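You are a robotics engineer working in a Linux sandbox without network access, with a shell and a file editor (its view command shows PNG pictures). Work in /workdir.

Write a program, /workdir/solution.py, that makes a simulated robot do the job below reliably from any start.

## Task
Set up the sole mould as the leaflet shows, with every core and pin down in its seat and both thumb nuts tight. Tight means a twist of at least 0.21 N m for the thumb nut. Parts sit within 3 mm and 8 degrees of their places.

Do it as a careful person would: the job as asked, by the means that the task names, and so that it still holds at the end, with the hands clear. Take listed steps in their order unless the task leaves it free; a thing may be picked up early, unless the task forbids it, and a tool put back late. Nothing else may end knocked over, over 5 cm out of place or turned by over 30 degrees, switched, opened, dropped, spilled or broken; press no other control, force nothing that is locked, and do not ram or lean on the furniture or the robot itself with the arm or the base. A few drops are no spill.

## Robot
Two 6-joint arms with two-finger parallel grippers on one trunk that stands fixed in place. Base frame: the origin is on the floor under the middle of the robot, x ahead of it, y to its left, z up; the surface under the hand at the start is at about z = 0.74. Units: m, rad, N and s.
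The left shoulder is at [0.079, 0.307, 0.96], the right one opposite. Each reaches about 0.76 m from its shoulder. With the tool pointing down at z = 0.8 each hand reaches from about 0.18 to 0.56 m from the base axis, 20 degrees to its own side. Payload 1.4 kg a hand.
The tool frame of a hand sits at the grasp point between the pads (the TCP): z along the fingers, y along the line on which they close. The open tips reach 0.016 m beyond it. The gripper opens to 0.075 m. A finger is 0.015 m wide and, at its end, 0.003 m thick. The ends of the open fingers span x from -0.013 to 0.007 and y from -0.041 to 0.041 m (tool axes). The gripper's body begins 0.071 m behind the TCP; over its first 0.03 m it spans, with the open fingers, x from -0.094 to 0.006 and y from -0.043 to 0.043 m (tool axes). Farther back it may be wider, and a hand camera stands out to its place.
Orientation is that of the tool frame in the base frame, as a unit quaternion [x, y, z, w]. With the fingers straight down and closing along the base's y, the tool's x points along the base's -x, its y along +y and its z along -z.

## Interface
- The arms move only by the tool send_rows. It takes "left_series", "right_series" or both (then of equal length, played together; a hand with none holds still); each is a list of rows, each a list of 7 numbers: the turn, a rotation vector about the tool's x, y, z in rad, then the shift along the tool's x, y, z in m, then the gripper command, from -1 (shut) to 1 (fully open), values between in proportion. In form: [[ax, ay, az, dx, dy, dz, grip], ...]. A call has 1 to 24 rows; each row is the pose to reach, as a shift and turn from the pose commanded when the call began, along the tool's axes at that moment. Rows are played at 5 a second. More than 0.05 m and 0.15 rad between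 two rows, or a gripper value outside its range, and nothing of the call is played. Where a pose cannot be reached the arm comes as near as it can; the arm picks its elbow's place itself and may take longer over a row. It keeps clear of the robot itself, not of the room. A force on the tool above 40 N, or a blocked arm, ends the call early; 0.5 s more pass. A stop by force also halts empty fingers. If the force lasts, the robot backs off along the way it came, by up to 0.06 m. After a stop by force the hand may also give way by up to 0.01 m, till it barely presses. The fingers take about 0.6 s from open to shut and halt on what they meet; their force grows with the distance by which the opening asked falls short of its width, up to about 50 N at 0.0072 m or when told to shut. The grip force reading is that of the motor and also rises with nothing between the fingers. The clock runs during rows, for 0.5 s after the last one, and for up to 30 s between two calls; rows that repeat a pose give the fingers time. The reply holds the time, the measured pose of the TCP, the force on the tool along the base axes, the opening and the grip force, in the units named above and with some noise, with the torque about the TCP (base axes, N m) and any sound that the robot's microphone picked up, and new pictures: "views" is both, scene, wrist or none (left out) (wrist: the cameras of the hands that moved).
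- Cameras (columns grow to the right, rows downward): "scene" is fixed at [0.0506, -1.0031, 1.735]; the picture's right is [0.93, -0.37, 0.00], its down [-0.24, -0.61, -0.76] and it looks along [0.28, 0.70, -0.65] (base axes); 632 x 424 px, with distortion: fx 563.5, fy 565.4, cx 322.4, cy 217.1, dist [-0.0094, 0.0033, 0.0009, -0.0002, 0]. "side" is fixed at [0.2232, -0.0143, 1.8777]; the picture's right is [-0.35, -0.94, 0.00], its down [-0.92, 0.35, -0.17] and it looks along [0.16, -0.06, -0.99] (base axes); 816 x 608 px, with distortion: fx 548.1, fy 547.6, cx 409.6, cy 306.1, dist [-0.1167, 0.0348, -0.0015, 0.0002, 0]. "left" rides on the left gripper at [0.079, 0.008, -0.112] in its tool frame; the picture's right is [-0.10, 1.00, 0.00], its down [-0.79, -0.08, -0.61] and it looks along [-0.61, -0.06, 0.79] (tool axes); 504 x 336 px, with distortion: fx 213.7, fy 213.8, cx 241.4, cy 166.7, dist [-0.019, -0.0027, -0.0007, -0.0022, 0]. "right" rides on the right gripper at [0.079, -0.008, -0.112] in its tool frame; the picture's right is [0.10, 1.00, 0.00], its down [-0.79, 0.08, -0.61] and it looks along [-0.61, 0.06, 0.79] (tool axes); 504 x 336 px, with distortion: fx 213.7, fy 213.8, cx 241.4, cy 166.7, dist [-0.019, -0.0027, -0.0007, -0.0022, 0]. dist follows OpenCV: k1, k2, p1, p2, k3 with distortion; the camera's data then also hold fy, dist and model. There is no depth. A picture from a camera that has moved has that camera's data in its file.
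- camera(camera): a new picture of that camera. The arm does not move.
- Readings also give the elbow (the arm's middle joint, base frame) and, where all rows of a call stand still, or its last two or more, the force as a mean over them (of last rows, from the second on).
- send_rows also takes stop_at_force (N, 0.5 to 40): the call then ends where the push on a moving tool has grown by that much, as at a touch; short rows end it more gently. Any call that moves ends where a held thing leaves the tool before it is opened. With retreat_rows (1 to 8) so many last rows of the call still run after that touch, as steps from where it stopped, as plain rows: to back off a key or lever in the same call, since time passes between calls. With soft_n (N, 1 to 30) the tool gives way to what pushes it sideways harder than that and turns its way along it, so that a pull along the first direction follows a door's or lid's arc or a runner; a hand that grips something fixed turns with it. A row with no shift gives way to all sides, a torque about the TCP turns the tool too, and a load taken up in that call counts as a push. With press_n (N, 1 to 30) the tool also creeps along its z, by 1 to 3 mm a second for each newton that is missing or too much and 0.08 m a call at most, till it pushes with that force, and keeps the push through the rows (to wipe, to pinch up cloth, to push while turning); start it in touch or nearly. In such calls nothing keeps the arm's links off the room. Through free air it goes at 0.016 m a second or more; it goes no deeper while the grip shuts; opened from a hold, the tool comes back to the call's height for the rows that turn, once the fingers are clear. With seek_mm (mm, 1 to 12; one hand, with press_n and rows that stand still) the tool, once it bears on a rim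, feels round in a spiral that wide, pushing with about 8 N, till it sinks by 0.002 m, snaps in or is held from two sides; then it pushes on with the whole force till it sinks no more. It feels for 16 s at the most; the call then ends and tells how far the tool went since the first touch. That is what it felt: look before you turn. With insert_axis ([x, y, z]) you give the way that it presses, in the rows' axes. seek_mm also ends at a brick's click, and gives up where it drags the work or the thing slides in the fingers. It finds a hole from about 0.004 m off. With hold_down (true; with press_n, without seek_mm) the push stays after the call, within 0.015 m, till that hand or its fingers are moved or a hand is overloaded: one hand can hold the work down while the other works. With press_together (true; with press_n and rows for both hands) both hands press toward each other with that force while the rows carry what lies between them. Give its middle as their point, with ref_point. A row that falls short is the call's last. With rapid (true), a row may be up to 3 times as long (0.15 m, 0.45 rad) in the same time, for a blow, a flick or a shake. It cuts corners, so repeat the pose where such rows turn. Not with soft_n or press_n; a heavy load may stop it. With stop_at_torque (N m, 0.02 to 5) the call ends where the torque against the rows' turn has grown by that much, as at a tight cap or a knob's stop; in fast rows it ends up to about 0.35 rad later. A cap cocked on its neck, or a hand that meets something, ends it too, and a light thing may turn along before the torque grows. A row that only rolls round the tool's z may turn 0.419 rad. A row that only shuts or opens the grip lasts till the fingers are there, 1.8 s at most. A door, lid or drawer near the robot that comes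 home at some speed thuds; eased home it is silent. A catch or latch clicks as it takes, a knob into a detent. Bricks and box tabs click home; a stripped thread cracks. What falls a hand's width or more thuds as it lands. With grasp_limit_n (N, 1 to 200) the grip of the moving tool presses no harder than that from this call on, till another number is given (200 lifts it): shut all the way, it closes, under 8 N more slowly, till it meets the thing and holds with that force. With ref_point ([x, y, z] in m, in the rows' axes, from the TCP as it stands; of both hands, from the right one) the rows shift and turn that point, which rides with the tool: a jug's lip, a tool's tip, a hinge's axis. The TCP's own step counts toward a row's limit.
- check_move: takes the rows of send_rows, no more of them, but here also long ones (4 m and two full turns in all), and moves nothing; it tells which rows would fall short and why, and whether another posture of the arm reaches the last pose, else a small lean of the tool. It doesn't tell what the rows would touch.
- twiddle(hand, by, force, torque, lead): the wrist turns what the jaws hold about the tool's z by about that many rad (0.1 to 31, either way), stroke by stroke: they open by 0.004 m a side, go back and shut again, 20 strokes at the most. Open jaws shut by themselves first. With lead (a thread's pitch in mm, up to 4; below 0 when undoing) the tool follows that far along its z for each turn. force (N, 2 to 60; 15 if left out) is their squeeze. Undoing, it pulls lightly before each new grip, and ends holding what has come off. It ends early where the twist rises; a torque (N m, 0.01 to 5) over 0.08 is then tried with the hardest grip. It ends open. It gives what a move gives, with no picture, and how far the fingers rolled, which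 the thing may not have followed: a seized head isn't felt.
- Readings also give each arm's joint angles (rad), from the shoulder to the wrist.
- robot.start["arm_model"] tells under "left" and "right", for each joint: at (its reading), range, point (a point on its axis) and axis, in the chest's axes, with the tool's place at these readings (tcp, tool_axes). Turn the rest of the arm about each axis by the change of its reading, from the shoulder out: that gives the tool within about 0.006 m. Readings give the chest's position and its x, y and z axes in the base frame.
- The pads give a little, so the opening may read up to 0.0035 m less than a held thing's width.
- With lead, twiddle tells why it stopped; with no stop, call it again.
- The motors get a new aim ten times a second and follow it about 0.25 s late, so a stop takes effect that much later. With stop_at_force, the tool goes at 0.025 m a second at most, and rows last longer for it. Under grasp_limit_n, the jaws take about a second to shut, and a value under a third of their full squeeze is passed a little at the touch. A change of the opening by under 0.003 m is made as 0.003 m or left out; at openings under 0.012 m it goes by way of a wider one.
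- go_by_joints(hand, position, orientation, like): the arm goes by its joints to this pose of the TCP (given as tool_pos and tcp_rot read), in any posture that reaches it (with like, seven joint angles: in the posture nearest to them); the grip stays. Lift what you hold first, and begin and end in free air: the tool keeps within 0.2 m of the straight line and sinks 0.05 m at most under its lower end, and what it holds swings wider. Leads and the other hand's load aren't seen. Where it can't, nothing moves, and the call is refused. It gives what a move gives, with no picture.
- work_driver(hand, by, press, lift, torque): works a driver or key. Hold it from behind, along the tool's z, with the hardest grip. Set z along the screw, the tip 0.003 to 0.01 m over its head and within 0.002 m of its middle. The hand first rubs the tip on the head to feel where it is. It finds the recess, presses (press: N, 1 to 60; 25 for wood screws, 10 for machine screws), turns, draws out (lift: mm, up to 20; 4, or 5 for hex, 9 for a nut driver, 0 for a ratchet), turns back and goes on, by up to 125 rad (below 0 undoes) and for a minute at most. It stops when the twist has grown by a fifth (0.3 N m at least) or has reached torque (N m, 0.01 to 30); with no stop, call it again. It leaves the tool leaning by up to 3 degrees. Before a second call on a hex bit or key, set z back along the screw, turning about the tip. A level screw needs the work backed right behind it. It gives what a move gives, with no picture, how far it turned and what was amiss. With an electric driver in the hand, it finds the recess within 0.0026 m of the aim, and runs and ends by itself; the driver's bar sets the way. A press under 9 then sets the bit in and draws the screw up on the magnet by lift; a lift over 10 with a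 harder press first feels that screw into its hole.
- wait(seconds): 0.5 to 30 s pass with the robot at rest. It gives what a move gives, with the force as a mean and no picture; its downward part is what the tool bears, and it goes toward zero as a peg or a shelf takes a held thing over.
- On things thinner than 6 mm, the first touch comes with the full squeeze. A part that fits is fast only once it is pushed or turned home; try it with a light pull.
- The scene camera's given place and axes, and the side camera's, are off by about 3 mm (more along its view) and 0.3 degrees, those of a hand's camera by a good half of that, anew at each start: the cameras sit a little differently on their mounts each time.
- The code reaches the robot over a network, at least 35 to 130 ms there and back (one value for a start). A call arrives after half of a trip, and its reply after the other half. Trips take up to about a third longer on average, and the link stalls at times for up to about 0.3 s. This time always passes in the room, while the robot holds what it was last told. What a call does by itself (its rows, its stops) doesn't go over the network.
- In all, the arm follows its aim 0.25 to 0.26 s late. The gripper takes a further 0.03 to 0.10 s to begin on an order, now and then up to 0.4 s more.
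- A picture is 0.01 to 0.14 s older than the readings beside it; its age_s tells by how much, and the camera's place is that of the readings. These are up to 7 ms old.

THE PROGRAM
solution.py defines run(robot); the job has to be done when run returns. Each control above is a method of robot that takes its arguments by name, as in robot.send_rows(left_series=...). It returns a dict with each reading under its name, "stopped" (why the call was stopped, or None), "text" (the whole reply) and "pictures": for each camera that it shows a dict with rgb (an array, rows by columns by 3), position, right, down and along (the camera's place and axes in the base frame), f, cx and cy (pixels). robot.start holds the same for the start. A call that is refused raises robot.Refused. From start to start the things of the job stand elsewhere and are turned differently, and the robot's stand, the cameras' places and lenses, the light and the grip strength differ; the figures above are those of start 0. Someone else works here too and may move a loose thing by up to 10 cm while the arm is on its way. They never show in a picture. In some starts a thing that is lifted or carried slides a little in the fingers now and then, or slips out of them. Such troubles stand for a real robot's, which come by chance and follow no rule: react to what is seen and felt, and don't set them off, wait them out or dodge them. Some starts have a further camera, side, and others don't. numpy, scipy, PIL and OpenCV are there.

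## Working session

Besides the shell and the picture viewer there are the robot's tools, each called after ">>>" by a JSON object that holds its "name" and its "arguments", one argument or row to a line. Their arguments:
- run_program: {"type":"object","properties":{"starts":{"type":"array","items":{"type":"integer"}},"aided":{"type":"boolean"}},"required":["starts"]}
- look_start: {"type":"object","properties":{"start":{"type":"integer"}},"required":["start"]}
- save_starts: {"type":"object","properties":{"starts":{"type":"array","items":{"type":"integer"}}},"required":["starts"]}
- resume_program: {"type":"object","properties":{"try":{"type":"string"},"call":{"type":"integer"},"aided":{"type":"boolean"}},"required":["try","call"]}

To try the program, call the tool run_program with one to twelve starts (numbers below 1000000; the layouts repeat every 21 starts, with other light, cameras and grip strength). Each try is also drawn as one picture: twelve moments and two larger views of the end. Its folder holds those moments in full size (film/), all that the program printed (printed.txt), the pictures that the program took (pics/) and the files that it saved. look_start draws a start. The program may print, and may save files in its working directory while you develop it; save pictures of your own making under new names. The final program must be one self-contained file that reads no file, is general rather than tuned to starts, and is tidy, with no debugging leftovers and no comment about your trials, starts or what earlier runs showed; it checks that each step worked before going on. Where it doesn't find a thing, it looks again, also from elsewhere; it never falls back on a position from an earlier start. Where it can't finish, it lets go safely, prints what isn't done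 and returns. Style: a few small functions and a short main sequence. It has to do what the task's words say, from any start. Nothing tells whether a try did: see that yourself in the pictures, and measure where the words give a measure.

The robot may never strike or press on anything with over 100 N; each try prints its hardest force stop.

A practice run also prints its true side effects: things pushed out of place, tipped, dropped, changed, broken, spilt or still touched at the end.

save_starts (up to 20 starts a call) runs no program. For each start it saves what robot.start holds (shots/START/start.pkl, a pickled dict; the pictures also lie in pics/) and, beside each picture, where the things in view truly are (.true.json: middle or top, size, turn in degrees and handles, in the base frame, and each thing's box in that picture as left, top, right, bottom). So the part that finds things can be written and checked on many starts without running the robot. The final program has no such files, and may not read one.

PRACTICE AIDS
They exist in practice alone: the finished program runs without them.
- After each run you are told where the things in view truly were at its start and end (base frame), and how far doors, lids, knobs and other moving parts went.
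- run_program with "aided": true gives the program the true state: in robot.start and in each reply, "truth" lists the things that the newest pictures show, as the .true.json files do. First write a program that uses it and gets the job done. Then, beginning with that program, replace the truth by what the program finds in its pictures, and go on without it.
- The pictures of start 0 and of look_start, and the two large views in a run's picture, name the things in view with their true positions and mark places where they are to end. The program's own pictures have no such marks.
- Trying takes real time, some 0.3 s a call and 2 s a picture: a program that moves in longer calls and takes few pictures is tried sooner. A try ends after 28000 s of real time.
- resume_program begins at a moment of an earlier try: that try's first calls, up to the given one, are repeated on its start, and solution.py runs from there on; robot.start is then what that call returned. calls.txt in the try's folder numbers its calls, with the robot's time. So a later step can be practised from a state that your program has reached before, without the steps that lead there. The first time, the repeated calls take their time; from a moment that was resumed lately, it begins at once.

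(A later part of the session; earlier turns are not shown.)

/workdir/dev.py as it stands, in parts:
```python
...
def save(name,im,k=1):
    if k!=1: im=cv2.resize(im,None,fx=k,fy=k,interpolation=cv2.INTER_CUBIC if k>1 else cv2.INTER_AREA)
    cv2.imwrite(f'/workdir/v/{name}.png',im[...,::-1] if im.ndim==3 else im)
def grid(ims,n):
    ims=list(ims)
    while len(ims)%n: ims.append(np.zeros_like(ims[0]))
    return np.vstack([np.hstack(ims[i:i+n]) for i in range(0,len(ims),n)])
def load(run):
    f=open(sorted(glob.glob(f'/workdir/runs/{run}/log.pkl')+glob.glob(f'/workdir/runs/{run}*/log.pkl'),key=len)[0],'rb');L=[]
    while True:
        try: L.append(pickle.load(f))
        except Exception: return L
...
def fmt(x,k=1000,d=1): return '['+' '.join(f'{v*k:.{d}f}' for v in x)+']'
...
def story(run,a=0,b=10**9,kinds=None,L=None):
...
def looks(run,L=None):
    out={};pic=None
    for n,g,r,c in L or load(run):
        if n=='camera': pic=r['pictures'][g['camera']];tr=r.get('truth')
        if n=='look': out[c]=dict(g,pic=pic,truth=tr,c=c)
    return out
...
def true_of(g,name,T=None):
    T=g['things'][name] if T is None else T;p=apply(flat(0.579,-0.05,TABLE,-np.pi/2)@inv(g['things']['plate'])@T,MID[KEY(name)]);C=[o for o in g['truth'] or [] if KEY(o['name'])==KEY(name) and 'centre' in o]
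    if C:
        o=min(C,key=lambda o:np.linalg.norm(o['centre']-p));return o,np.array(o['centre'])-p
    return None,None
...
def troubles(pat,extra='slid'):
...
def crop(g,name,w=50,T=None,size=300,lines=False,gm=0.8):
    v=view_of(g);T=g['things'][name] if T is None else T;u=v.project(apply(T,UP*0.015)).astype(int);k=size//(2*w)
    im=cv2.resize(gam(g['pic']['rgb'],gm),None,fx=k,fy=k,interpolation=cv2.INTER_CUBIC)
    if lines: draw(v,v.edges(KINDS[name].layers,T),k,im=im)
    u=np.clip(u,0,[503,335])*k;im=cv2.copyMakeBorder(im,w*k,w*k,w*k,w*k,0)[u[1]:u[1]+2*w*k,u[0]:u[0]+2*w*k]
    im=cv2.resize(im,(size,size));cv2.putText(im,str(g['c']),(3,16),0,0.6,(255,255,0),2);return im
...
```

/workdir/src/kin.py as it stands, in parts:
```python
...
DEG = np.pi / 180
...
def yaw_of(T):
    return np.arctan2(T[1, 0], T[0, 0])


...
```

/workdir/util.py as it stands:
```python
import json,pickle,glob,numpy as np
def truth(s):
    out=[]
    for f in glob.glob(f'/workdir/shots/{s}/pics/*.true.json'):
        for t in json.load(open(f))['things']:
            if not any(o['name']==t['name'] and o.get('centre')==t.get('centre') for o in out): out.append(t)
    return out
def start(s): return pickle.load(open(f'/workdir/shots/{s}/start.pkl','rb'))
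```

```bash
cd /workdir; cat src/shapes.py
```

```text
# ---------------------------------------------------------------- the parts

def curve(mm):
    """A smooth closed outline along control points in millimetres."""
    p = np.reshape(mm, (-1, 2)) / 1000
    t = np.arange(4)[:, None, None] / 4
    weights = [(1 - t) ** 3, 3 * t ** 3 - 6 * t ** 2 + 4, -3 * t ** 3 + 3 * t ** 2 + 3 * t + 1, t ** 3]
    return sum(w / 6 * np.roll(p, 1 - k, 0) for k, w in enumerate(weights)).swapaxes(0, 1).reshape(-1, 2)


def circle(radius, x=0.0, y=0.0):
    """A round outline, from millimetres."""
    a = np.linspace(0, 2 * np.pi, 16 if radius < 8 else 32, endpoint=False)
    return (np.c_[np.cos(a), np.sin(a)] * radius + [x, y]) / 1000


def box(width, length, corner, x=0.0, y=0.0):
    """A box outline with round corners, from millimetres."""
    a = np.linspace(0, np.pi / 2, 5) + np.arange(4)[:, None] * np.pi / 2
    signs = np.array([[[1, 1]], [[-1, 1]], [[-1, -1]], [[1, -1]]])
    arcs = np.dstack([np.cos(a), np.sin(a)]) * corner + signs * [width / 2 - corner, length / 2 - corner]
    ends = zip(arcs[:, -1], np.roll(arcs[:, 0], -1, 0))
    sides = [np.linspace(p, q, int(np.hypot(*(q - p)) / 4) + 3)[1:-1] for p, q in ends]
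    return (np.vstack([np.vstack(pair) for pair in zip(arcs, sides)]) + [x, y]) / 1000


def mirrored(outline):
    return (outline * [-1, 1])[::-1]


def lifted(outline, z):
    return np.c_[outline, np.full(len(outline), z)]


def moved(edges, T):
    return np.hstack([apply(T, edges[:, :3]), edges[:, 3:6] @ T[:3, :3].T, edges[:, 6:9] @ T[:3, :3].T, edges[:, 9:]])


@dataclass
class Layer:
    """A slab of a part. Its ink is a mix of colours that is higher inside the outlines than outside.
    Shiny walls don't show where they mirror the floor."""
    outlines: list
    bottom: float
    top: float
    ink: tuple
    walls: bool = True

    def __post_init__(self):
        rims, rows, rise = [], [], (self.top - self.bottom) / 7
        for line in self.outlines:
            along = lifted(np.roll(line, -1, 0) - np.roll(line, 1, 0), 0) / 2
            out = unit(np.cross(along, UP))
            up, ink, faces = UP + 0 * out, self.ink + 0 * out, [unit(out + np.roll(out, k, 0)) for k in (1, -1)]
            lines = [(self.top, along, out + up, up, out), (self.bottom, along, out - up, -up, out)]
            lines += [(self.bottom + rise * (k + 0.5), up * rise, out, *faces) for k in range(7)]
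            rows += [np.hstack([lifted(line, z), step, away, ink, a, b]) for z, step, away, a, b in lines]
            rims.append(np.hstack([lifted(line, 0), along, out, ink]))
        self.rim, self.samples = np.vstack(rims), np.vstack(rows)

    def upper(self, T):
        """The height, in the part's frame, of the face that points up."""
        return self.top if T[2, 2] > 0 else self.bottom

    def rim_only(self, T):
        return not self.walls and abs(T[2, 2]) > 0.9

    def contour(self, T, eye):
        """Edges at a pose, as seen from a point: rows of place, step along the edge, outward direction and ink."""
        if self.rim_only(T):
            return moved(self.rim, T @ pose(UP * self.upper(T)))
        ray, faces = unit(apply(inv(T), eye) - self.samples[:, None, :3]), self.samples[:, 12:].reshape(-1, 2, 3)
        facing = (ray * faces).sum(2)
        shown = (facing > 0) & (self.walls or (2 * facing[..., None] * faces - ray) @ T[2, :3] > -0.15)
        return moved(self.samples[shown[:, 0] != shown[:, 1], :12], T)

    def mirrored(self):
        return replace(self, outlines=[mirrored(line) for line in self.outlines])

    def shifted(self, by):
        outlines = [line + by[:2] for line in self.outlines]
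        return replace(self, outlines=outlines, bottom=self.bottom + by[2], top=self.top + by[2])


@dataclass(eq=False)
class Kind:
    """A sort of part, in its own frame: the origin is under its middle and y points to the toe."""
    layers: list
    grips: tuple = ()       # x, y, heading of the hand, width between the jaws
    tips: float = 0.0       # height of the fingertips on it
    depth: float = 0.0      # how far it goes down after it has met its seat
    mass: float = 0.0
    round: bool = False
    lead: tuple = (0, 0, 0)  # the point that meets the seat first
    twins: tuple = ()       # the turns, in degrees, at which its mirror image looks much like it
    match: float = 0.58     # the share of its outline that has to show where it is expected
    marks: tuple = ()       # further layers, which tell its upper side from the lower one
    rolls: tuple = (0,)     # the turns about its axis, in degrees, at which it stands on its edge; the steadiest first

    @property
    def rim(self):
        return lifted(self.layers[0].outlines[0], self.layers[0].top)

    @property
    def middle(self):
        return UP * self.layers[0].top * 0.65

    def tilted(self, tilt, roll):
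        """Its pose on a floor, tilted and rolled about its axis. A shank that is in the way sticks in a hole."""
        head, R = self.layers[0], rot([tilt, 0, 0]) @ rot(UP * roll)
        lowest = min((lifted(head.outlines[0], z) @ R[2]).min() for z in (head.bottom, head.top))
        return pose([0, -R[1, 2] * head.top / 2, -lowest], R) if tilt else np.eye(4)

    def mirrored(self):
        grips = tuple((-x, y, np.pi - heading, width) for x, y, heading, width in self.grips)
        return replace(self, layers=[layer.mirrored() for layer in self.layers], grips=grips)


def across(x, y, heading, width):
    """The two grips at a place, from millimetres and degrees."""
    return tuple((x / 1000, y / 1000, (heading + half) * DEG, width / 1000) for half in (0, 180))


def all_round(width):
    return sum((across(0, 0, heading, width) for heading in range(0, 180, 15)), ())


def both_sides(*outlines):
    return [*outlines, *map(mirrored, outlines)]


UNSEEN, DARK, WARM, STEEL, BRASS = (0, 0, 0), (-0.33, -0.33, -0.33), (0.7, 0, -0.7), (0, -0.2, 1.0), (-0.3, 1.2, -1.15)
GREY, SILVER, BLACK, SOOT, COOL = (0.9, -1.2, 0.3), (1.0, -0.3, 0), (0.2, -1.0, 0.3), (-0.9, -0.1, 0.3), (0, -1.0, 1.0)
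SOLE_X, STUD_Y, PLATE_TOP, RING_TOP, STUD_TOP = 68.9, -102.2, 0.032, 0.012, 0.0245
SOLE = curve([-0.2, -82.4, 9.6, -80.9, 18.5, -76.4, 25.4, -69.3, 29.9, -60.6, 31.1, -50.9, 30.9, -41.2, 30.7, -31.7,
              29.9, -22.2, 31.1, -12.7, 31.8, -3.2, 32, 6.3, 32.6, 15.8, 36.5, 24.6, 38.8, 33.9, 38.5, 43.6, 39, 53.1,
              38, 62.7, 33.8, 71.5, 27.5, 78.8, 19.6, 84.4, 10.8, 88.5, 1.5, 91, -8.1, 91.9, -17.9, 91.9, -27.2, 88.4,
              -33.7, 80.9, -37.3, 71.6, -38.5, 62, -38.8, 52.4, -38.4, 42.8, -38.7, 33.3, -36.1, 24, -32.4, 15.1,
              -31.9, 5.6, -31.9, -4, -30.4, -13.5, -25.9, -22.5, -29.2, -31.9, -31.2, -41.3, -31, -50.9, -30, -60.5,
              -25.4, -69.3, -18.5, -76.3, -10, -80.7])
RING_RIM = curve([0, -119.9, 11, -116.3, 17.5, -106.9, 16.8, -95.5, 23.6, -87.1, 32.5, -80.7, 38.5, -71.7, 42.8, -61.7,
                  43.7, -50.8, 43.8, -40.2, 43.1, -29.6, 43, -19, 44.3, -8.5, 44.8, 2.1, 44.9, 12.7, 49.2, 22.5,
                  51.4, 33.1, 51.2, 44, 51.7, 54.7, 50.6, 65.5, 46.3, 75.5, 41.3, 84.9, 45.3, 95.4, 47.1, 107.3,
                  37.9, 116, 25.8, 116.1, 18.4, 106.8, 8.5, 103, -2.2, 105, -12.9, 105, -23.8, 104.3, -33.6, 99.7,
                  -41.5, 92.6, -46.8, 83.4, -50, 73.4, -51.3, 62.9, -51.5, 52.3, -51.1, 41.8, -51.3, 31.2, -48.3, 21.1,
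                  -44.8, 11.1, -44.5, 0.2, -44.7, -10.5, -40, -20.5, -42.1, -31.3, -44.1, -41.8, -43.6, -52.4,
                  -42.5, -62.9, -38.2, -72.3, -32.4, -80.8, -23.6, -87.1, -16.8, -95.4, -17.4, -107.1, -11, -116.3])
HEEL_RIM = curve([0, -19.8, 8, -18.1, 14.9, -13.6, 19.2, -6.5, 20.2, 1.5, 20, 7.9, 20.1, 14.8, 19.5, 18, 15.8, 18.3,
                  7.9, 18.2, 0, 18.3, -7.9, 18.2, -15.8, 18.3, -19.5, 18, -20.1, 14.8, -20, 7.9, -20.2, 1.5,
                  -19.2, -6.5, -14.9, -13.6, -8, -18.1])
TOE_RIM = curve([0, -26.8, 10.8, -26.7, 19.7, -26.8, 24.4, -26.4, 26.6, -20.9, 27, -11.8, 27.2, -2, 26.8, 6.9,
                 21.6, 15.2, 13.5, 20.8, 4, 25.5, -5.9, 26.9, -15, 27.4, -21.7, 23.7, -26.1, 15, -26.7, 4.9,
                 -26.6, -4.9, -26.6, -13.8, -26.1, -20.6, -24.4, -26.5, -18.7, -26.8, -9.8, -26.7])

PLATE = Kind(
    [Layer([box(280.4, 256.5, 9)], 0, PLATE_TOP, GREY, walls=False),
     Layer(both_sides(SOLE + [SOLE_X / 1000, 0], box(20.8, 5, 0.3, 18.4, -24.1)), 0.0324, 0.0324, DARK, walls=False),
     Layer(both_sides(circle(3.72, SOLE_X - 20, 7.8), circle(3.72, SOLE_X + 20, 7.8), circle(6.85, SOLE_X, -18.2))
           + [circle(7.11, 0, -24.1)], PLATE_TOP, PLATE_TOP, DARK, walls=False),
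     Layer(both_sides(circle(4, SOLE_X, STUD_Y), circle(4.5, SOLE_X + 32.2, 101.7)),
           PLATE_TOP, PLATE_TOP + STUD_TOP, UNSEEN),
     Layer(both_sides(box(24, 36, 1, 46, 146)), 0, 0.017, UNSEEN)],
    match=0.45)
RACK = Kind(
    [Layer([box(74.3, 170.4, 4)], 0, 0.02, WARM, walls=False),
     Layer(both_sides(circle(6.9, 20, -62), circle(3.8, 20, -18), circle(3.8, 20, 22)) + [circle(7.1, 0, 64)],
           0.02, 0.02, DARK, walls=False)],
    twins=(180,), match=0.45)
HEEL = Kind(
    [Layer([HEEL_RIM], 0.002, 0.021, WARM)],
    grips=across(0, 6, 90, 41) + across(0, 0, 0, 38),
    tips=0.01, depth=0.006, mass=0.22, rolls=(180, 90, 45, 0, -45, -90),
    marks=(Layer([box(11, 11, 1, 0, 1.8)], 0.021, 0.021, SILVER, walls=False),))
TOE = Kind(
    [Layer([TOE_RIM], 0.002, 0.019, WARM)],
    grips=across(0, -3, 90, 55) + across(-8, 0, 0, 54) + across(-1.5, -4.5, 128, 60.5),
    tips=0.009, depth=0.006, mass=0.41, twins=(0, 90, 180, 270), rolls=(0, 90, 150, 180, -150, -90),
    marks=(Layer([box(11, 11, 1, 0, -1.2)], 0.019, 0.019, SILVER, walls=False),))
STAMP = Kind(
    [Layer([circle(8.2)], 0.0145, 0.029, BRASS), Layer([circle(6.5)], 0.002, 0.0145, BRASS)],
    grips=all_round(17), tips=0.017, depth=0.014, mass=0.045, round=True, match=0.5)
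PIN = Kind(
    [Layer([circle(5.65)], 0.0145, 0.03, SOOT), Layer([circle(3.5)], 0.0015, 0.0145, DARK)],
    grips=all_round(12), tips=0.017, depth=0.014, mass=0.02, round=True)
BUSH = Kind(
    [Layer([circle(13)], 0.014, 0.028, STEEL, walls=False), Layer([circle(5.6)], 0, 0.014, STEEL, walls=False),
     Layer([circle(3.5)] * 2, 0.028, 0.028, DARK, walls=False)],
    grips=all_round(26), tips=0.017, depth=0.014, mass=0.08, round=True, match=0.45)
RING = Kind(
    [Layer([RING_RIM, SOLE[::-1], circle(4.6, 0, STUD_Y)[::-1], circle(5.2, 32.2, 101.7)[::-1]],
           0, RING_TOP, SILVER, walls=False)],
    grips=across(37.3, -14, 86, 13), tips=0.0025, depth=STUD_TOP, mass=0.27, lead=(0, STUD_Y / 1000, 0))
NUT = Kind(
    [Layer([circle(14.4)], 0.004, 0.015, BLACK), Layer([circle(8.5)], 0, 0.004, BLACK),
     Layer([circle(4)], 0, 0.015, DARK, walls=False)],
    grips=all_round(29.5), tips=0.004, depth=0.005, mass=0.045, round=True)
```

```bash
cd /workdir; ls runs/026_start116; ls runs | tail -30 | tr '\n' ' '; python3 - <<'E'
exec(open('dev.py').read())
L=load('026_start116')
LK=looks('026_start116',L)
last=None
for c,g in LK.items():
    if g['held'] and 'stamp' in g['held']:
        o,d=true_of(g,g['held']);T=g['things'][g['held']]
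        print(c,g['held'],'est yaw %.1f'%(yaw_of(T)/DEG), o and (o['yaw'],o['tilt']), o and fmt(d))
for n,g,r,c in L:
    if n in('plan','lowered','pushed','sits','trouble','took') and 'stamp' in g['thing']:
        story('x',c,c,n,L=[(n,g,r,c)])
E
```

```text
calls.txt
film
film.png
log.pkl
pics
printed.txt
solution.py
024_start107 024_start108 024_start109 024_start110 024_start111 024_start112 024_start113 024_start85 024_start86 024_start92 025_start110 026_start106 026_start110 026_start114 026_start115 026_start116 026_start117 026_start118 026_start119 026_start120 026_start121 026_start122 026_start123 mock0 mock1 mock14 mock2 mock3 mock5 mock8 232 right size stamp est yaw -111.9 (-104.0, 0) [1.4 -0.0 0.3]
235 right size stamp est yaw -90.4 (-83.0, 0) [0.4 0.1 0.5]
237 right size stamp est yaw -90.2 (-82.0, 0) [0.0 0.4 0.6]
239 right size stamp est yaw -88.5 (-81.0, 0) [0.5 -0.1 0.2]
241 right size stamp est yaw -87.5 (-80.0, 0) [0.1 -0.2 0.3]
244 right size stamp est yaw -87.5 (-80.0, 1) [-0.4 -0.2 0.7]
257 left size stamp est yaw -111.8 (-111.0, 0) [0.2 -0.3 -0.4]
260 left size stamp est yaw -90.1 (-90.0, 0) [-1.0 -0.4 0.1]
262 left size stamp est yaw -90.1 (-90.0, 0) [-0.4 0.2 0.3]
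265 left size stamp est yaw -90.1 (-90.0, 1) [-0.5 -0.1 0.7]
202 plan right size stamp right lean 31 head 105 cost 2.2 True
212 took thing=right size stamp local=[14.9 0.0 30.8] yaw -77 tilt 148.5
215 trouble thing=left size stamp text=it slipped out of the fingers
222 plan right size stamp right lean 31 head 105 cost 2.2 True
230 took thing=right size stamp local=[12.2 -0.0 30.4] yaw -77 tilt 149.5
242 lowered thing=right size stamp error=[0.6 1.0 -9.6 12.7 -12.6 -43.9]
244 pushed thing=right size stamp error=[0.2 0.1 0.2 13.1 -10.6 -45.6] gap=-7.81e-05
247 sits thing=left size stamp share=0.951 gap=0.000485
247 plan left size stamp right lean 19 head 105 cost 1.1 True
255 took thing=left size stamp local=[8.0 0.0 32.5] yaw -76 tilt 161.1
263 lowered thing=left size stamp error=[0.5 -0.7 -7.5 1.2 -15.1 -2.1]
265 pushed thing=left size stamp error=[0.2 0.2 0.2 1.0 -14.0 0.1] gap=-5.58e-05
268 sits thing=right size stamp share=0.964 gap=1.57e-05
```

```bash
cd /workdir; python3 - <<'E'
exec(open('dev.py').read())
troubles('026')
L=load('026_start110')
for n,g,r,c in L:
    if r and n!='start' and r.get('stopped'): print(c,r['stopped']); c0=c
story('026_start110',c0-4,c0+3,'state trim nudge stroke twist',L=L)
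E
```

```text
026_start106
026_start110 | 78 SLID heel 0.00>0.92 [0 -1 -4 -1 0 3] | 168 SLID right toe 0.00>0.74 [-0 -1 -4 -19 22 10] | 168 right toe: it has shifted in the finger
026_start114
026_start115 | 447 SLID right ring 0.00>0.69 [-0 0 -2 15 30 -4] | 447 right ring: it has shifted in the finger
026_start116 | 70 SLID heel 0.00>0.89 [0 -1 -3 -1 0 2] | 142 right toe: it slipped out of the finger | 215 stamp: it slipped out of the finger
026_start117 | 70 SLID heel 0.00>0.92 [-0 -1 -3 1 0 2] | 94 heel: it slipped out of the finger | 190 right toe: it slipped out of the finger
026_start118 | 61 heel: it is not where it was
026_start119 | 700 nut: the hand can't be lined up
026_start120 | 32 heel: it is not where it was
026_start121 | 99 heel: it doesn't go into its seat
026_start122
026_start123 | 135 left toe: it slipped out of the finger 236
456 stopped in row 4 (left hand): the force on the tool passed its limit at 40 N (the readings are from after the stop); the commanded pose is now the measured one
452 state l [476.9 18.3 804.1] q [-578 1064 -677 1156 205 -1599] lag [5 30 -11 31 16 -19] 42.9
453 trim error=[-4.8 1.6 -1.8 7.1 17.0 5.3]
454 state l [475.5 18.0 808.0] q [-579 1062 -691 1177 200 -1600] lag [2 -1 21 -17 4 1] 42.9
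454 nudge dq=[0.0 0.0 7.4 11.1 -6.8 0.0] got=[-2.2 1.0 -17.2 22.6 -7.2 -1.0] extra=[0.0 0.0 0.0 0.0 0.0 0.0]
455 trim error=[-2.8 1.1 -5.2 6.5 5.9 2.8]
456 STOPPED stopped in row 4 (left hand): the force on the tool passed its limit at 40 N (the readings are from after the stop); the commanded pose is now the measured one
456 state l [472.1 19.0 801.0] q [-579 1061 -663 1159 196 -1600] lag [2 -2 -14 11 2 2] 42.9
457 state l [472.4 19.4 801.5] q [-579 1061 -663 1159 196 -1600] lag [-0 5 4 1 0 -0] 42.9
458 state r [295.4 -412.0 931.1] q [-403 147 293 1131 0 -400] lag [1 12 -8 1 -0 1] 24.1
458 nudge dq=[0.0 0.0 20.7 -11.4 -2.2 0.0] got=[-2.4 1.7 24.6 -16.6 -3.6 -2.1] extra=[0.0 0.0 10.0 0.0 0.7 0.0]
459 trim error=[-0.1 -0.3 1.2 3.7 -0.9 1.9]
```

```bash
cd /workdir; python3 - <<'E'
exec(open('dev.py').read())
L=load('026_start116')
LK=looks('026_start116',L)
cs=[c for c in LK if 222<=c<=268]
print(cs)
ims=[]
for c in cs:
    g=LK[c]
    nm='right size stamp' if c<=247 else 'left size stamp'
    if nm in g['things']: ims.append(crop(g,nm,w=30,size=300))
save('a',grid(ims[:20],5))
E
```

```text
[222, 224, 226, 228, 230, 232, 235, 237, 239, 241, 244, 247, 249, 251, 253, 255, 257, 260, 262, 265, 268]
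```

View /workdir/v/a.png

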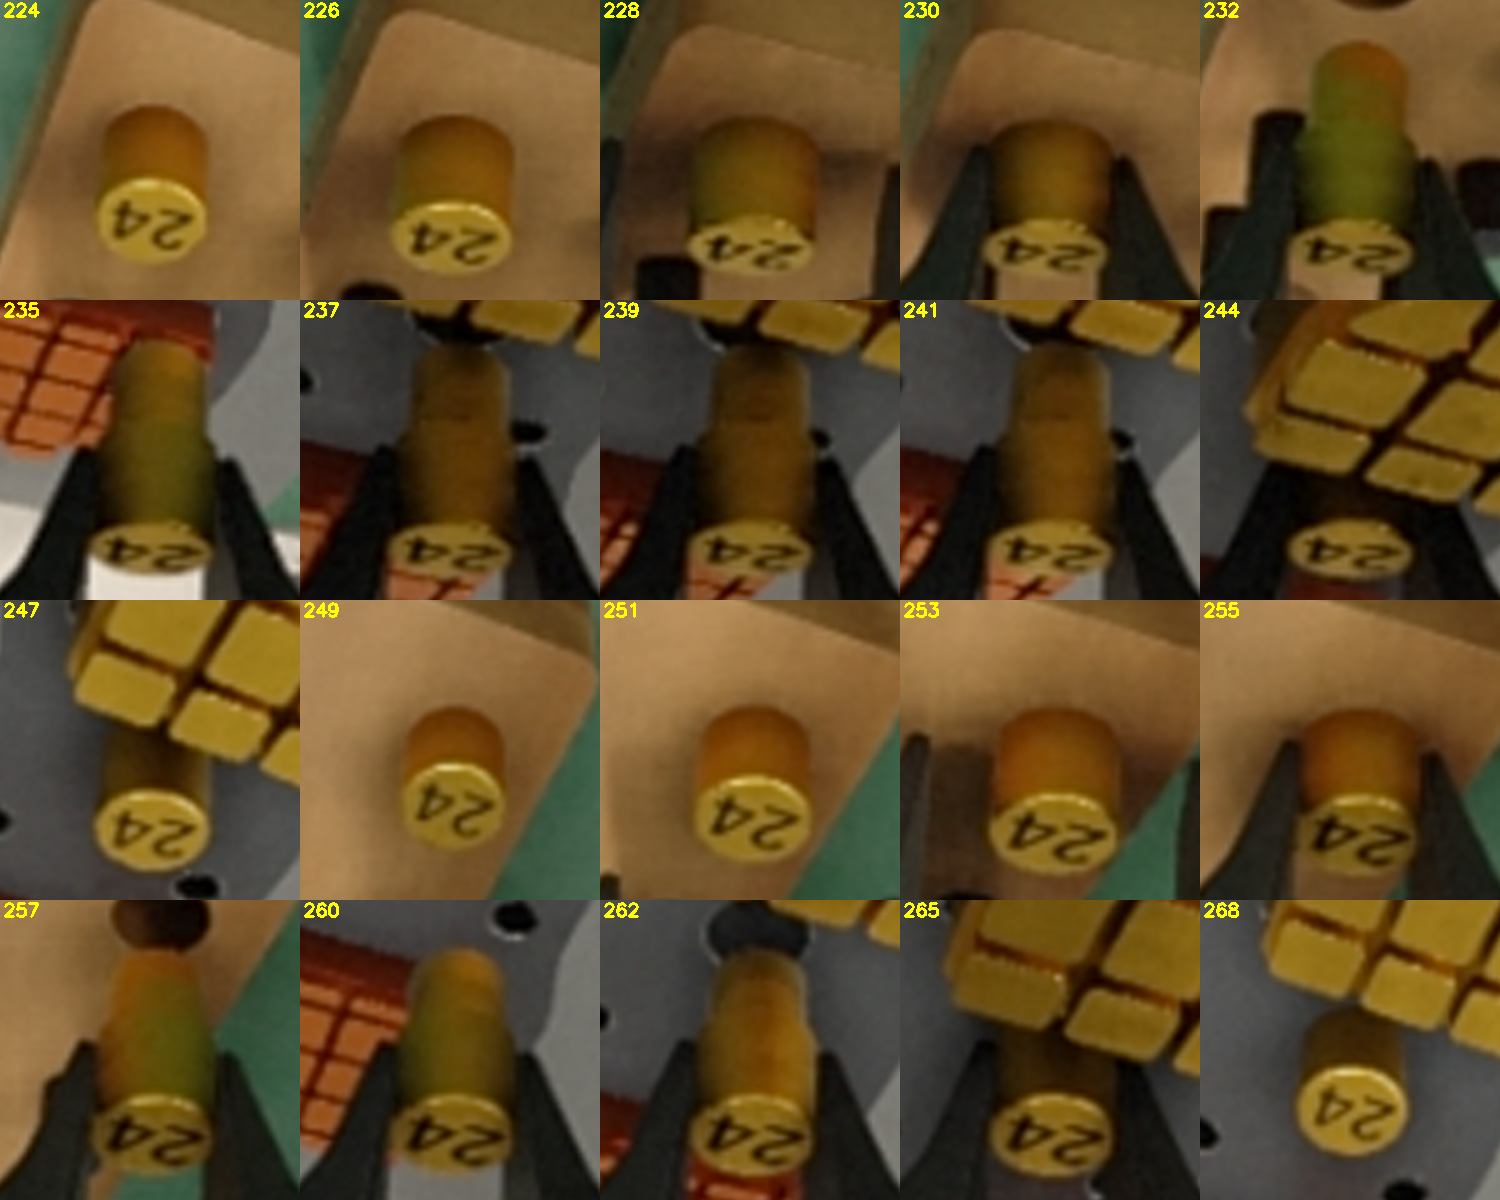

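```bash
cd /workdir; ls v | tr '\n' ' ' | head -c 1500; echo; ls runs | sed 's/_start.*//' | sort | uniq -c | tr '\n' ' '; cat runs/026_start116/printed.txt | head; tail -3 runs/026_start116/calls.txt; cat src/vision.py
```

```text
a.png b.png c.png drops.png f.png fal.png m.png nudges.npy 
      8 014       6 015       6 016      12 017       8 018      12 019       8 021      12 022      12 023      12 024       1 025      12 026       1 mock0       1 mock1       1 mock14       1 mock2       1 mock3       1 mock5       1 mock8 The mould is set up.
724 1125.9 s send_rows
725 1125.9 s camera
726 1130.1 s send_rows


# ---------------------------------------------------------------- pictures

CELL = 0.0025
GRID = np.stack(np.meshgrid(0.12 + np.arange(336) * CELL, -0.72 + np.arange(576) * CELL, indexing="ij"), -1)


class View:
    """A picture with its lens, the pose of its camera and the pixels that the hand blocks."""

    def __init__(self, picture):
        self.rgb = cv2.GaussianBlur(np.float32(picture["rgb"]), (0, 0), 0.6)
        self.soft = cv2.GaussianBlur(self.rgb, (0, 0), 1.5)
        self.f = np.array([picture["f"], picture.get("fy", picture["f"])])
        self.c = np.array([picture["cx"], picture["cy"]])
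        self.dist = np.array(picture.get("dist", np.zeros(5)), float)
        axes = np.array([picture["right"], picture["down"], picture["along"]]).T
        self.T = pose(picture["position"], Rotation.from_matrix(axes).as_matrix())
        self.blocked = np.zeros(self.rgb.shape[:2], np.uint8)

    def project(self, points):
        local = apply(inv(self.T), points)
        depth = np.maximum(local[..., 2], np.linalg.norm(local[..., :2], axis=-1) / 2 + 1e-6)
        x, y = local[..., 0] / depth, local[..., 1] / depth
        r2 = x * x + y * y
        k1, k2, p1, p2, k3 = self.dist
        radial = 1 + r2 * (k1 + r2 * (k2 + r2 * k3))
        u = x * radial + 2 * p1 * x * y + p2 * (r2 + 2 * x * x)
        v = y * radial + p1 * (r2 + 2 * y * y) + 2 * p2 * x * y
        return np.stack([u, v], -1) * self.f + self.c

    def cover(self, layers, T):
        """The pixels that a part covers."""
        mask = np.zeros_like(self.blocked)
        for layer in layers:
            for z in np.linspace(layer.bottom, layer.top, 9 * (layer.top > layer.bottom)):
                polygons = [np.int32(self.project(apply(T, lifted(line, z))) * 8) for line in layer.outlines]
                cv2.fillPoly(mask, polygons, 1, shift=3)
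        return mask

    def edges(self, layers, T, floor=0.0):
        """The edges of a part that this view would show, in the base frame."""
        found = []
        for layer in layers:
            if layer.ink != UNSEEN:
                edges = layer.contour(T, self.T[:3, 3])
                edges, others = edges[edges[:, 2] > floor], [other for other in layers if other is not layer]
                if layer.rim_only(T):
                    others = [other for other in others if (other.upper(T) - layer.upper(T)) * T[2, 2] > 0]
                found.append(self.outside(edges, self.cover(others, T)) if others else edges)
        return np.vstack(found)

    def outside(self, edges, cover):
        """The edges that aren't hidden; the cover tells for each pixel up to which height they are."""
        return edges[lookup(cover, self.project(edges[:, :3]), 0) < edges[:, 2]]


def lookup(image, pixels, outside=1):
    u, v = np.rint(pixels[..., 0]).astype(int), np.rint(pixels[..., 1]).astype(int)
    inside = (u >= 3) & (v >= 3) & (u < image.shape[1] - 3) & (v < image.shape[0] - 3)
    return np.where(inside, image[v * inside, u * inside], outside)


def grown(mask, pixels):
    return cv2.dilate(mask, cv2.getStructuringElement(cv2.MORPH_ELLIPSE, (2 * pixels + 1,) * 2))


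def edge_pixels(view, edges):
    """Pixel, outward normal and length in pixels of each edge."""
    at = view.project(edges[:, :3])
    step = (view.project(edges[:, :3] + edges[:, 3:6] * 0.1) - at) * 10
    length = np.linalg.norm(step, axis=1) + 1e-9
    normal = step[:, ::-1] * [1, -1] / length[:, None]
    out = view.project(edges[:, :3] + edges[:, 6:9] * 1e-4) - at
    return at, normal * np.sign((normal * out).sum(1))[:, None], np.minimum(length, 4)


def find_edges(view, at, normal, ink, reach):
    """Offset along each normal to where the ink falls off most, and how clear that edge is."""
    offsets = np.arange(-reach - 1.5, reach + 1.6, 0.5)
    line = np.float32(at[:, None] + normal[:, None] * offsets[:, None])
    colours = cv2.remap(view.rgb, line, None, cv2.INTER_CUBIC, borderMode=cv2.BORDER_REPLICATE)
    level = (colours * ink[:, None]).sum(2)
    fall = level[:, :-4] - level[:, 4:]
    clear = fall / (colours.mean(2)[:, 2:-2] + 25)
    peak = (fall[:, 1:-1] >= fall[:, :-2]) & (fall[:, 1:-1] > fall[:, 2:]) & (lookup(view.blocked, line[:, 3:-3]) == 0)
    offsets, clear = offsets[3:-3], np.where(peak, clear[:, 1:-1], 0)
    best = np.argmax(clear / (1 + (offsets / reach) ** 2), 1)
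    rows = np.arange(len(at))
    a, b, c = (fall[rows, best + k] for k in range(3))
    shift = np.clip(0.25 * (a - c) / np.minimum(a - 2 * b + c, -1e-6), -0.25, 0.25)
    return offsets[best] + shift, np.clip((clear[rows, best] - 0.03) / 0.09, 0, 1)


@dataclass
class Fit:
    """How edges have to move to lie on a picture."""
    motion: np.ndarray      # shift and turn about the centre of the fit
    info: np.ndarray        # how firmly the picture tells that motion
    share: float = 0.0      # the part of the edges in view that matches
    length: float = 0.0     # pixels of edge in view


def fit_edges(view, edges, centre, spread, reaches=(6, 4, 3, 2, 2), guess=None):
    """Moves the edges onto the picture. The columns of spread are the motions to be expected."""
    x = np.r_[np.zeros(spread.shape[1]) if guess is None else guess, 0]
    fit = Fit(np.zeros(6), np.zeros((6, 6)))
    for reach in reaches:
        now = moved(edges, twist(spread @ x[:-1], centre))
        now = now[lookup(view.blocked, view.project(now[:, :3])) == 0]
        if len(now) < 5:
            return Fit(np.zeros(6), np.zeros((6, 6)))
        at, normal, size = edge_pixels(view, now)
        offset, clear = find_edges(view, at, normal, now[:, 9:], reach)
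        slope = ((view.project(now[:, :3] + np.eye(3)[:, None] * 1e-5) - at) * normal).sum(2).T * 1e5
        blur = np.full(len(at), 0.25)  # the last unknown: all edges seem to lie a little farther out or in
        J = np.c_[slope, np.cross(now[:, :3] - centre, slope), blur]
        A, dx = np.c_[J[:, :6] @ spread, blur], 0 * x
        for width in (reach, reach / 2, reach / 4):
            weight = size * clear / (1 + ((offset - A @ dx) / width) ** 2) ** 2
            dx = np.linalg.solve(A.T * weight @ A + np.eye(len(x)), A.T @ (weight * offset) - x)
        x[:-1] += dx[:-1]
        match = (clear > 0.2) / (1 + (offset - A @ dx) ** 4 / 0.4)
        H = J.T * weight @ J
        info = H[:6, :6] - np.outer(H[6, :6], H[6, :6]) / (H[6, 6] + 1)
        fit = Fit(spread @ x[:-1], info, size @ match / size.sum(), size.sum())
    return fit


def search_edges(view, edges, centre, spread, tries=4000):
    """Like fit_edges, from farther off: many motions are scored and the best ones refined."""
    at, normal, _ = edge_pixels(view, edges)
    near = np.flatnonzero(np.all(np.abs(at - view.c) < view.c + 20, 1))
    if len(near) < 5:
        return Fit(np.zeros(6), np.zeros((6, 6)))
    near = near[::len(near) // 150 + 1]
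    guesses = np.random.default_rng(0).uniform(-2, 2, (tries, spread.shape[1]))
    motions = guesses @ spread.T
    points = np.einsum("kij,nj->kni", Rotation.from_rotvec(motions[:, 3:]).as_matrix(), edges[near, :3] - centre)
    at = view.project(points + centre + motions[:, None, :3])
    inner, outer = (cv2.remap(view.soft, np.float32(at + k * normal[near]), None, cv2.INTER_LINEAR) for k in (-2, 2))
    fall = ((inner - outer) * edges[near, 9:]).sum(2) / ((inner + outer).mean(2) / 2 + 25)
    score = (np.clip(fall, -0.05, 0.15) * (lookup(view.blocked, at) == 0)).sum(1)
    fits = [fit_edges(view, edges, centre, spread, guess=guesses[k]) for k in np.argsort(-score)[:max(tries // 500, 1)]]
    return max(fits, key=lambda fit: fit.share ** 2 * fit.length)


def laid_flat(view, z):
    """The colour that a picture shows at a height over each cell of the table, and the cells that it shows."""
    at = view.project(np.dstack([GRID, np.full(GRID.shape[:2], z)]))
    colours = cv2.GaussianBlur(cv2.remap(view.rgb, np.float32(at), None, cv2.INTER_LINEAR), (0, 0), 1.0)
    return colours, grown(np.uint8(lookup(view.blocked, at)), 2) == 0


def shows_table(view):
    colours = laid_flat(view, TABLE)[0]
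    return colours[..., 1] > 1.12 * colours[..., 0] + 3


def ink_slopes(view, ink, z):
    """For each cell the way that an ink falls off, as a complex number."""
    colours, shown = laid_flat(view, z)
    dx, dy = np.gradient(colours @ np.float32(ink))
    slope = -(dx + 1j * dy) / (colours.mean(2) + 25) * shown
    return np.complex64(slope / (np.abs(slope) + 0.04))


def likely_poses(view, layers, z, allowed, count=5):
    """The poses, over the whole table, at which the outline of a part that stands at this height shows best."""
    edges = np.vstack([moved(layer.rim, flat(z=z + layer.top)) for layer in layers])
    inks = {tuple(ink) for ink in edges[:, 9:]} - {UNSEEN}
    spectra = {ink: fft.fft2(ink_slopes(view, ink, np.median(edges[:, 2]))) for ink in inks}
    place = edges[:, 0] + 1j * edges[:, 1]
    out = (edges[:, 6] + 1j * edges[:, 7]) * np.linalg.norm(edges[:, 3:6], axis=1)
    yaws = np.linspace(0, 2 * np.pi, 4 * int(np.abs(place).max() / CELL / 2 + 3), endpoint=False)
    scores = []
    for turn in np.exp(1j * yaws):
        cells = np.rint(place * turn / CELL)
        total = 0
        for ink, spectrum in spectra.items():
            pattern, own = np.zeros_like(spectrum), np.all(edges[:, 9:] == ink, 1)
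            np.add.at(pattern, (cells[own].real.astype(int), cells[own].imag.astype(int)), out[own] * turn)
            total = total + spectrum * fft.fft2(pattern).conj()
        scores.append(fft.ifft2(total).real * allowed)
    scores, poses = np.array(scores), []
    for _ in range(count):
        k, i, j = np.unravel_index(np.argmax(scores), scores.shape)
        poses.append(flat(*GRID[i, j], z, yaws[k]))
        alike = np.cos(yaws - yaws[k]) > (0.8 if np.ptp(np.abs(place[:16])) > 1e-4 else -2)
        scores[alike, max(i - 5, 0):i + 6, max(j - 5, 0):j + 6] = 0
    return poses


def settle(view, kind, T, floor, shifts=()):
    """The pose near T at which a part shows best, and how well. Its height may be off by one of the shifts."""
    spread, found = np.diag([0.0006, 0.0006, 0.0015, 0.012, 0.012, 0.01]), []
    for shift in (0, *shifts):
        start = pose(UP * shift) @ T
        fit = fit_edges(view, view.edges(kind.layers, start, floor), start[:3, 3], spread, (3, 2, 2))
        found.append((twist(fit.motion, start[:3, 3]) @ start, fit.share - 0.2 * (shift != 0)))
    return max(found, key=lambda match: match[1])


def triangulate(views, layers, T):
    """The pose near T, at any height and leaning any way, at which a part fits several pictures."""
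    spread = np.diag(np.repeat([0.006, 0.25], 3))
    for reach in (8, 8, 6, 6, 4, 4, 3, 2):
        fits = [fit_edges(view, view.edges(layers, T), T[:3, 3], spread, (reach,)) for view in views]
        info = sum(fit.info for fit in fits) + np.linalg.inv(spread) ** 2
        T = twist(np.linalg.solve(info, sum(fit.info @ fit.motion for fit in fits)), T[:3, 3]) @ T
    return T


FINGER = np.array([[-45.5, 0, -45], [-17.7, 0, 0.4], [-4.45, 0, 15.1], [5.9, 0, 15.25], [6.95, 2.3, 14.75],
                   [7.1, 7.1, -12.55], [7.35, 21.95, -49], [7, 27, -64], [-60, 27, -75], [-70, 0, -75]]) / 1000


def finger_edges(opening):
    """The edges of the fingers that their own camera shows, in the tool frame."""
    rows = []
    for side in (1, -1):
        corners = (FINGER + [0, opening / 2, 0]) * [1, side, 1]
        outward = [[0, -side, 0]] * 3 + [UP] + [[0, side, 0]] * 2
        for a, b, out, count in zip(corners, corners[1:], outward, (12, 6, 3, 2, 10, 16)):
            rows += [np.r_[a + (b - a) * (k + 0.5) / count, (b - a) / count, out, DARK] for k in range(count)]
    return np.array(rows)


def hand_mask(view, tool, opening):
    """The pixels that a hand covers in its own camera."""
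    mask = np.zeros_like(view.blocked)
    finger = FINGER + [0, opening / 2, 0]
    body = np.array([[0.007, opening / 2 + 0.027, -0.06], [0, 0.05, -0.073], [-0.06, 0.06, -0.075], [0, 0.05, -0.11]])
    pieces = finger[1:6], finger[[0, 1, 5, 6, 7, 8, 9]], np.vstack([body, body * [1, -1, 1]])
    for points, side in product(pieces, (1, -1)):
        pixels = view.project(apply(tool, points * [1, side, 1]))
        cv2.fillConvexPoly(mask, cv2.convexHull(np.int32(np.rint(pixels))), 1)
    return grown(mask, 2)


def true_mount(view, given, opening):
    """Where a camera truly sits on its hand, from the fingers in its picture."""
    view.T = given
    view.blocked[int(0.69 * len(view.blocked)):] = 1
    spread = np.diag(np.repeat([0.002, 0.003], 3))
    fit = fit_edges(view, finger_edges(opening), given[:3, 3], spread, (14, 10, 6, 3, 2, 2))
    return inv(twist(fit.motion, given[:3, 3])) @ given if fit.share > 0.4 else given
```

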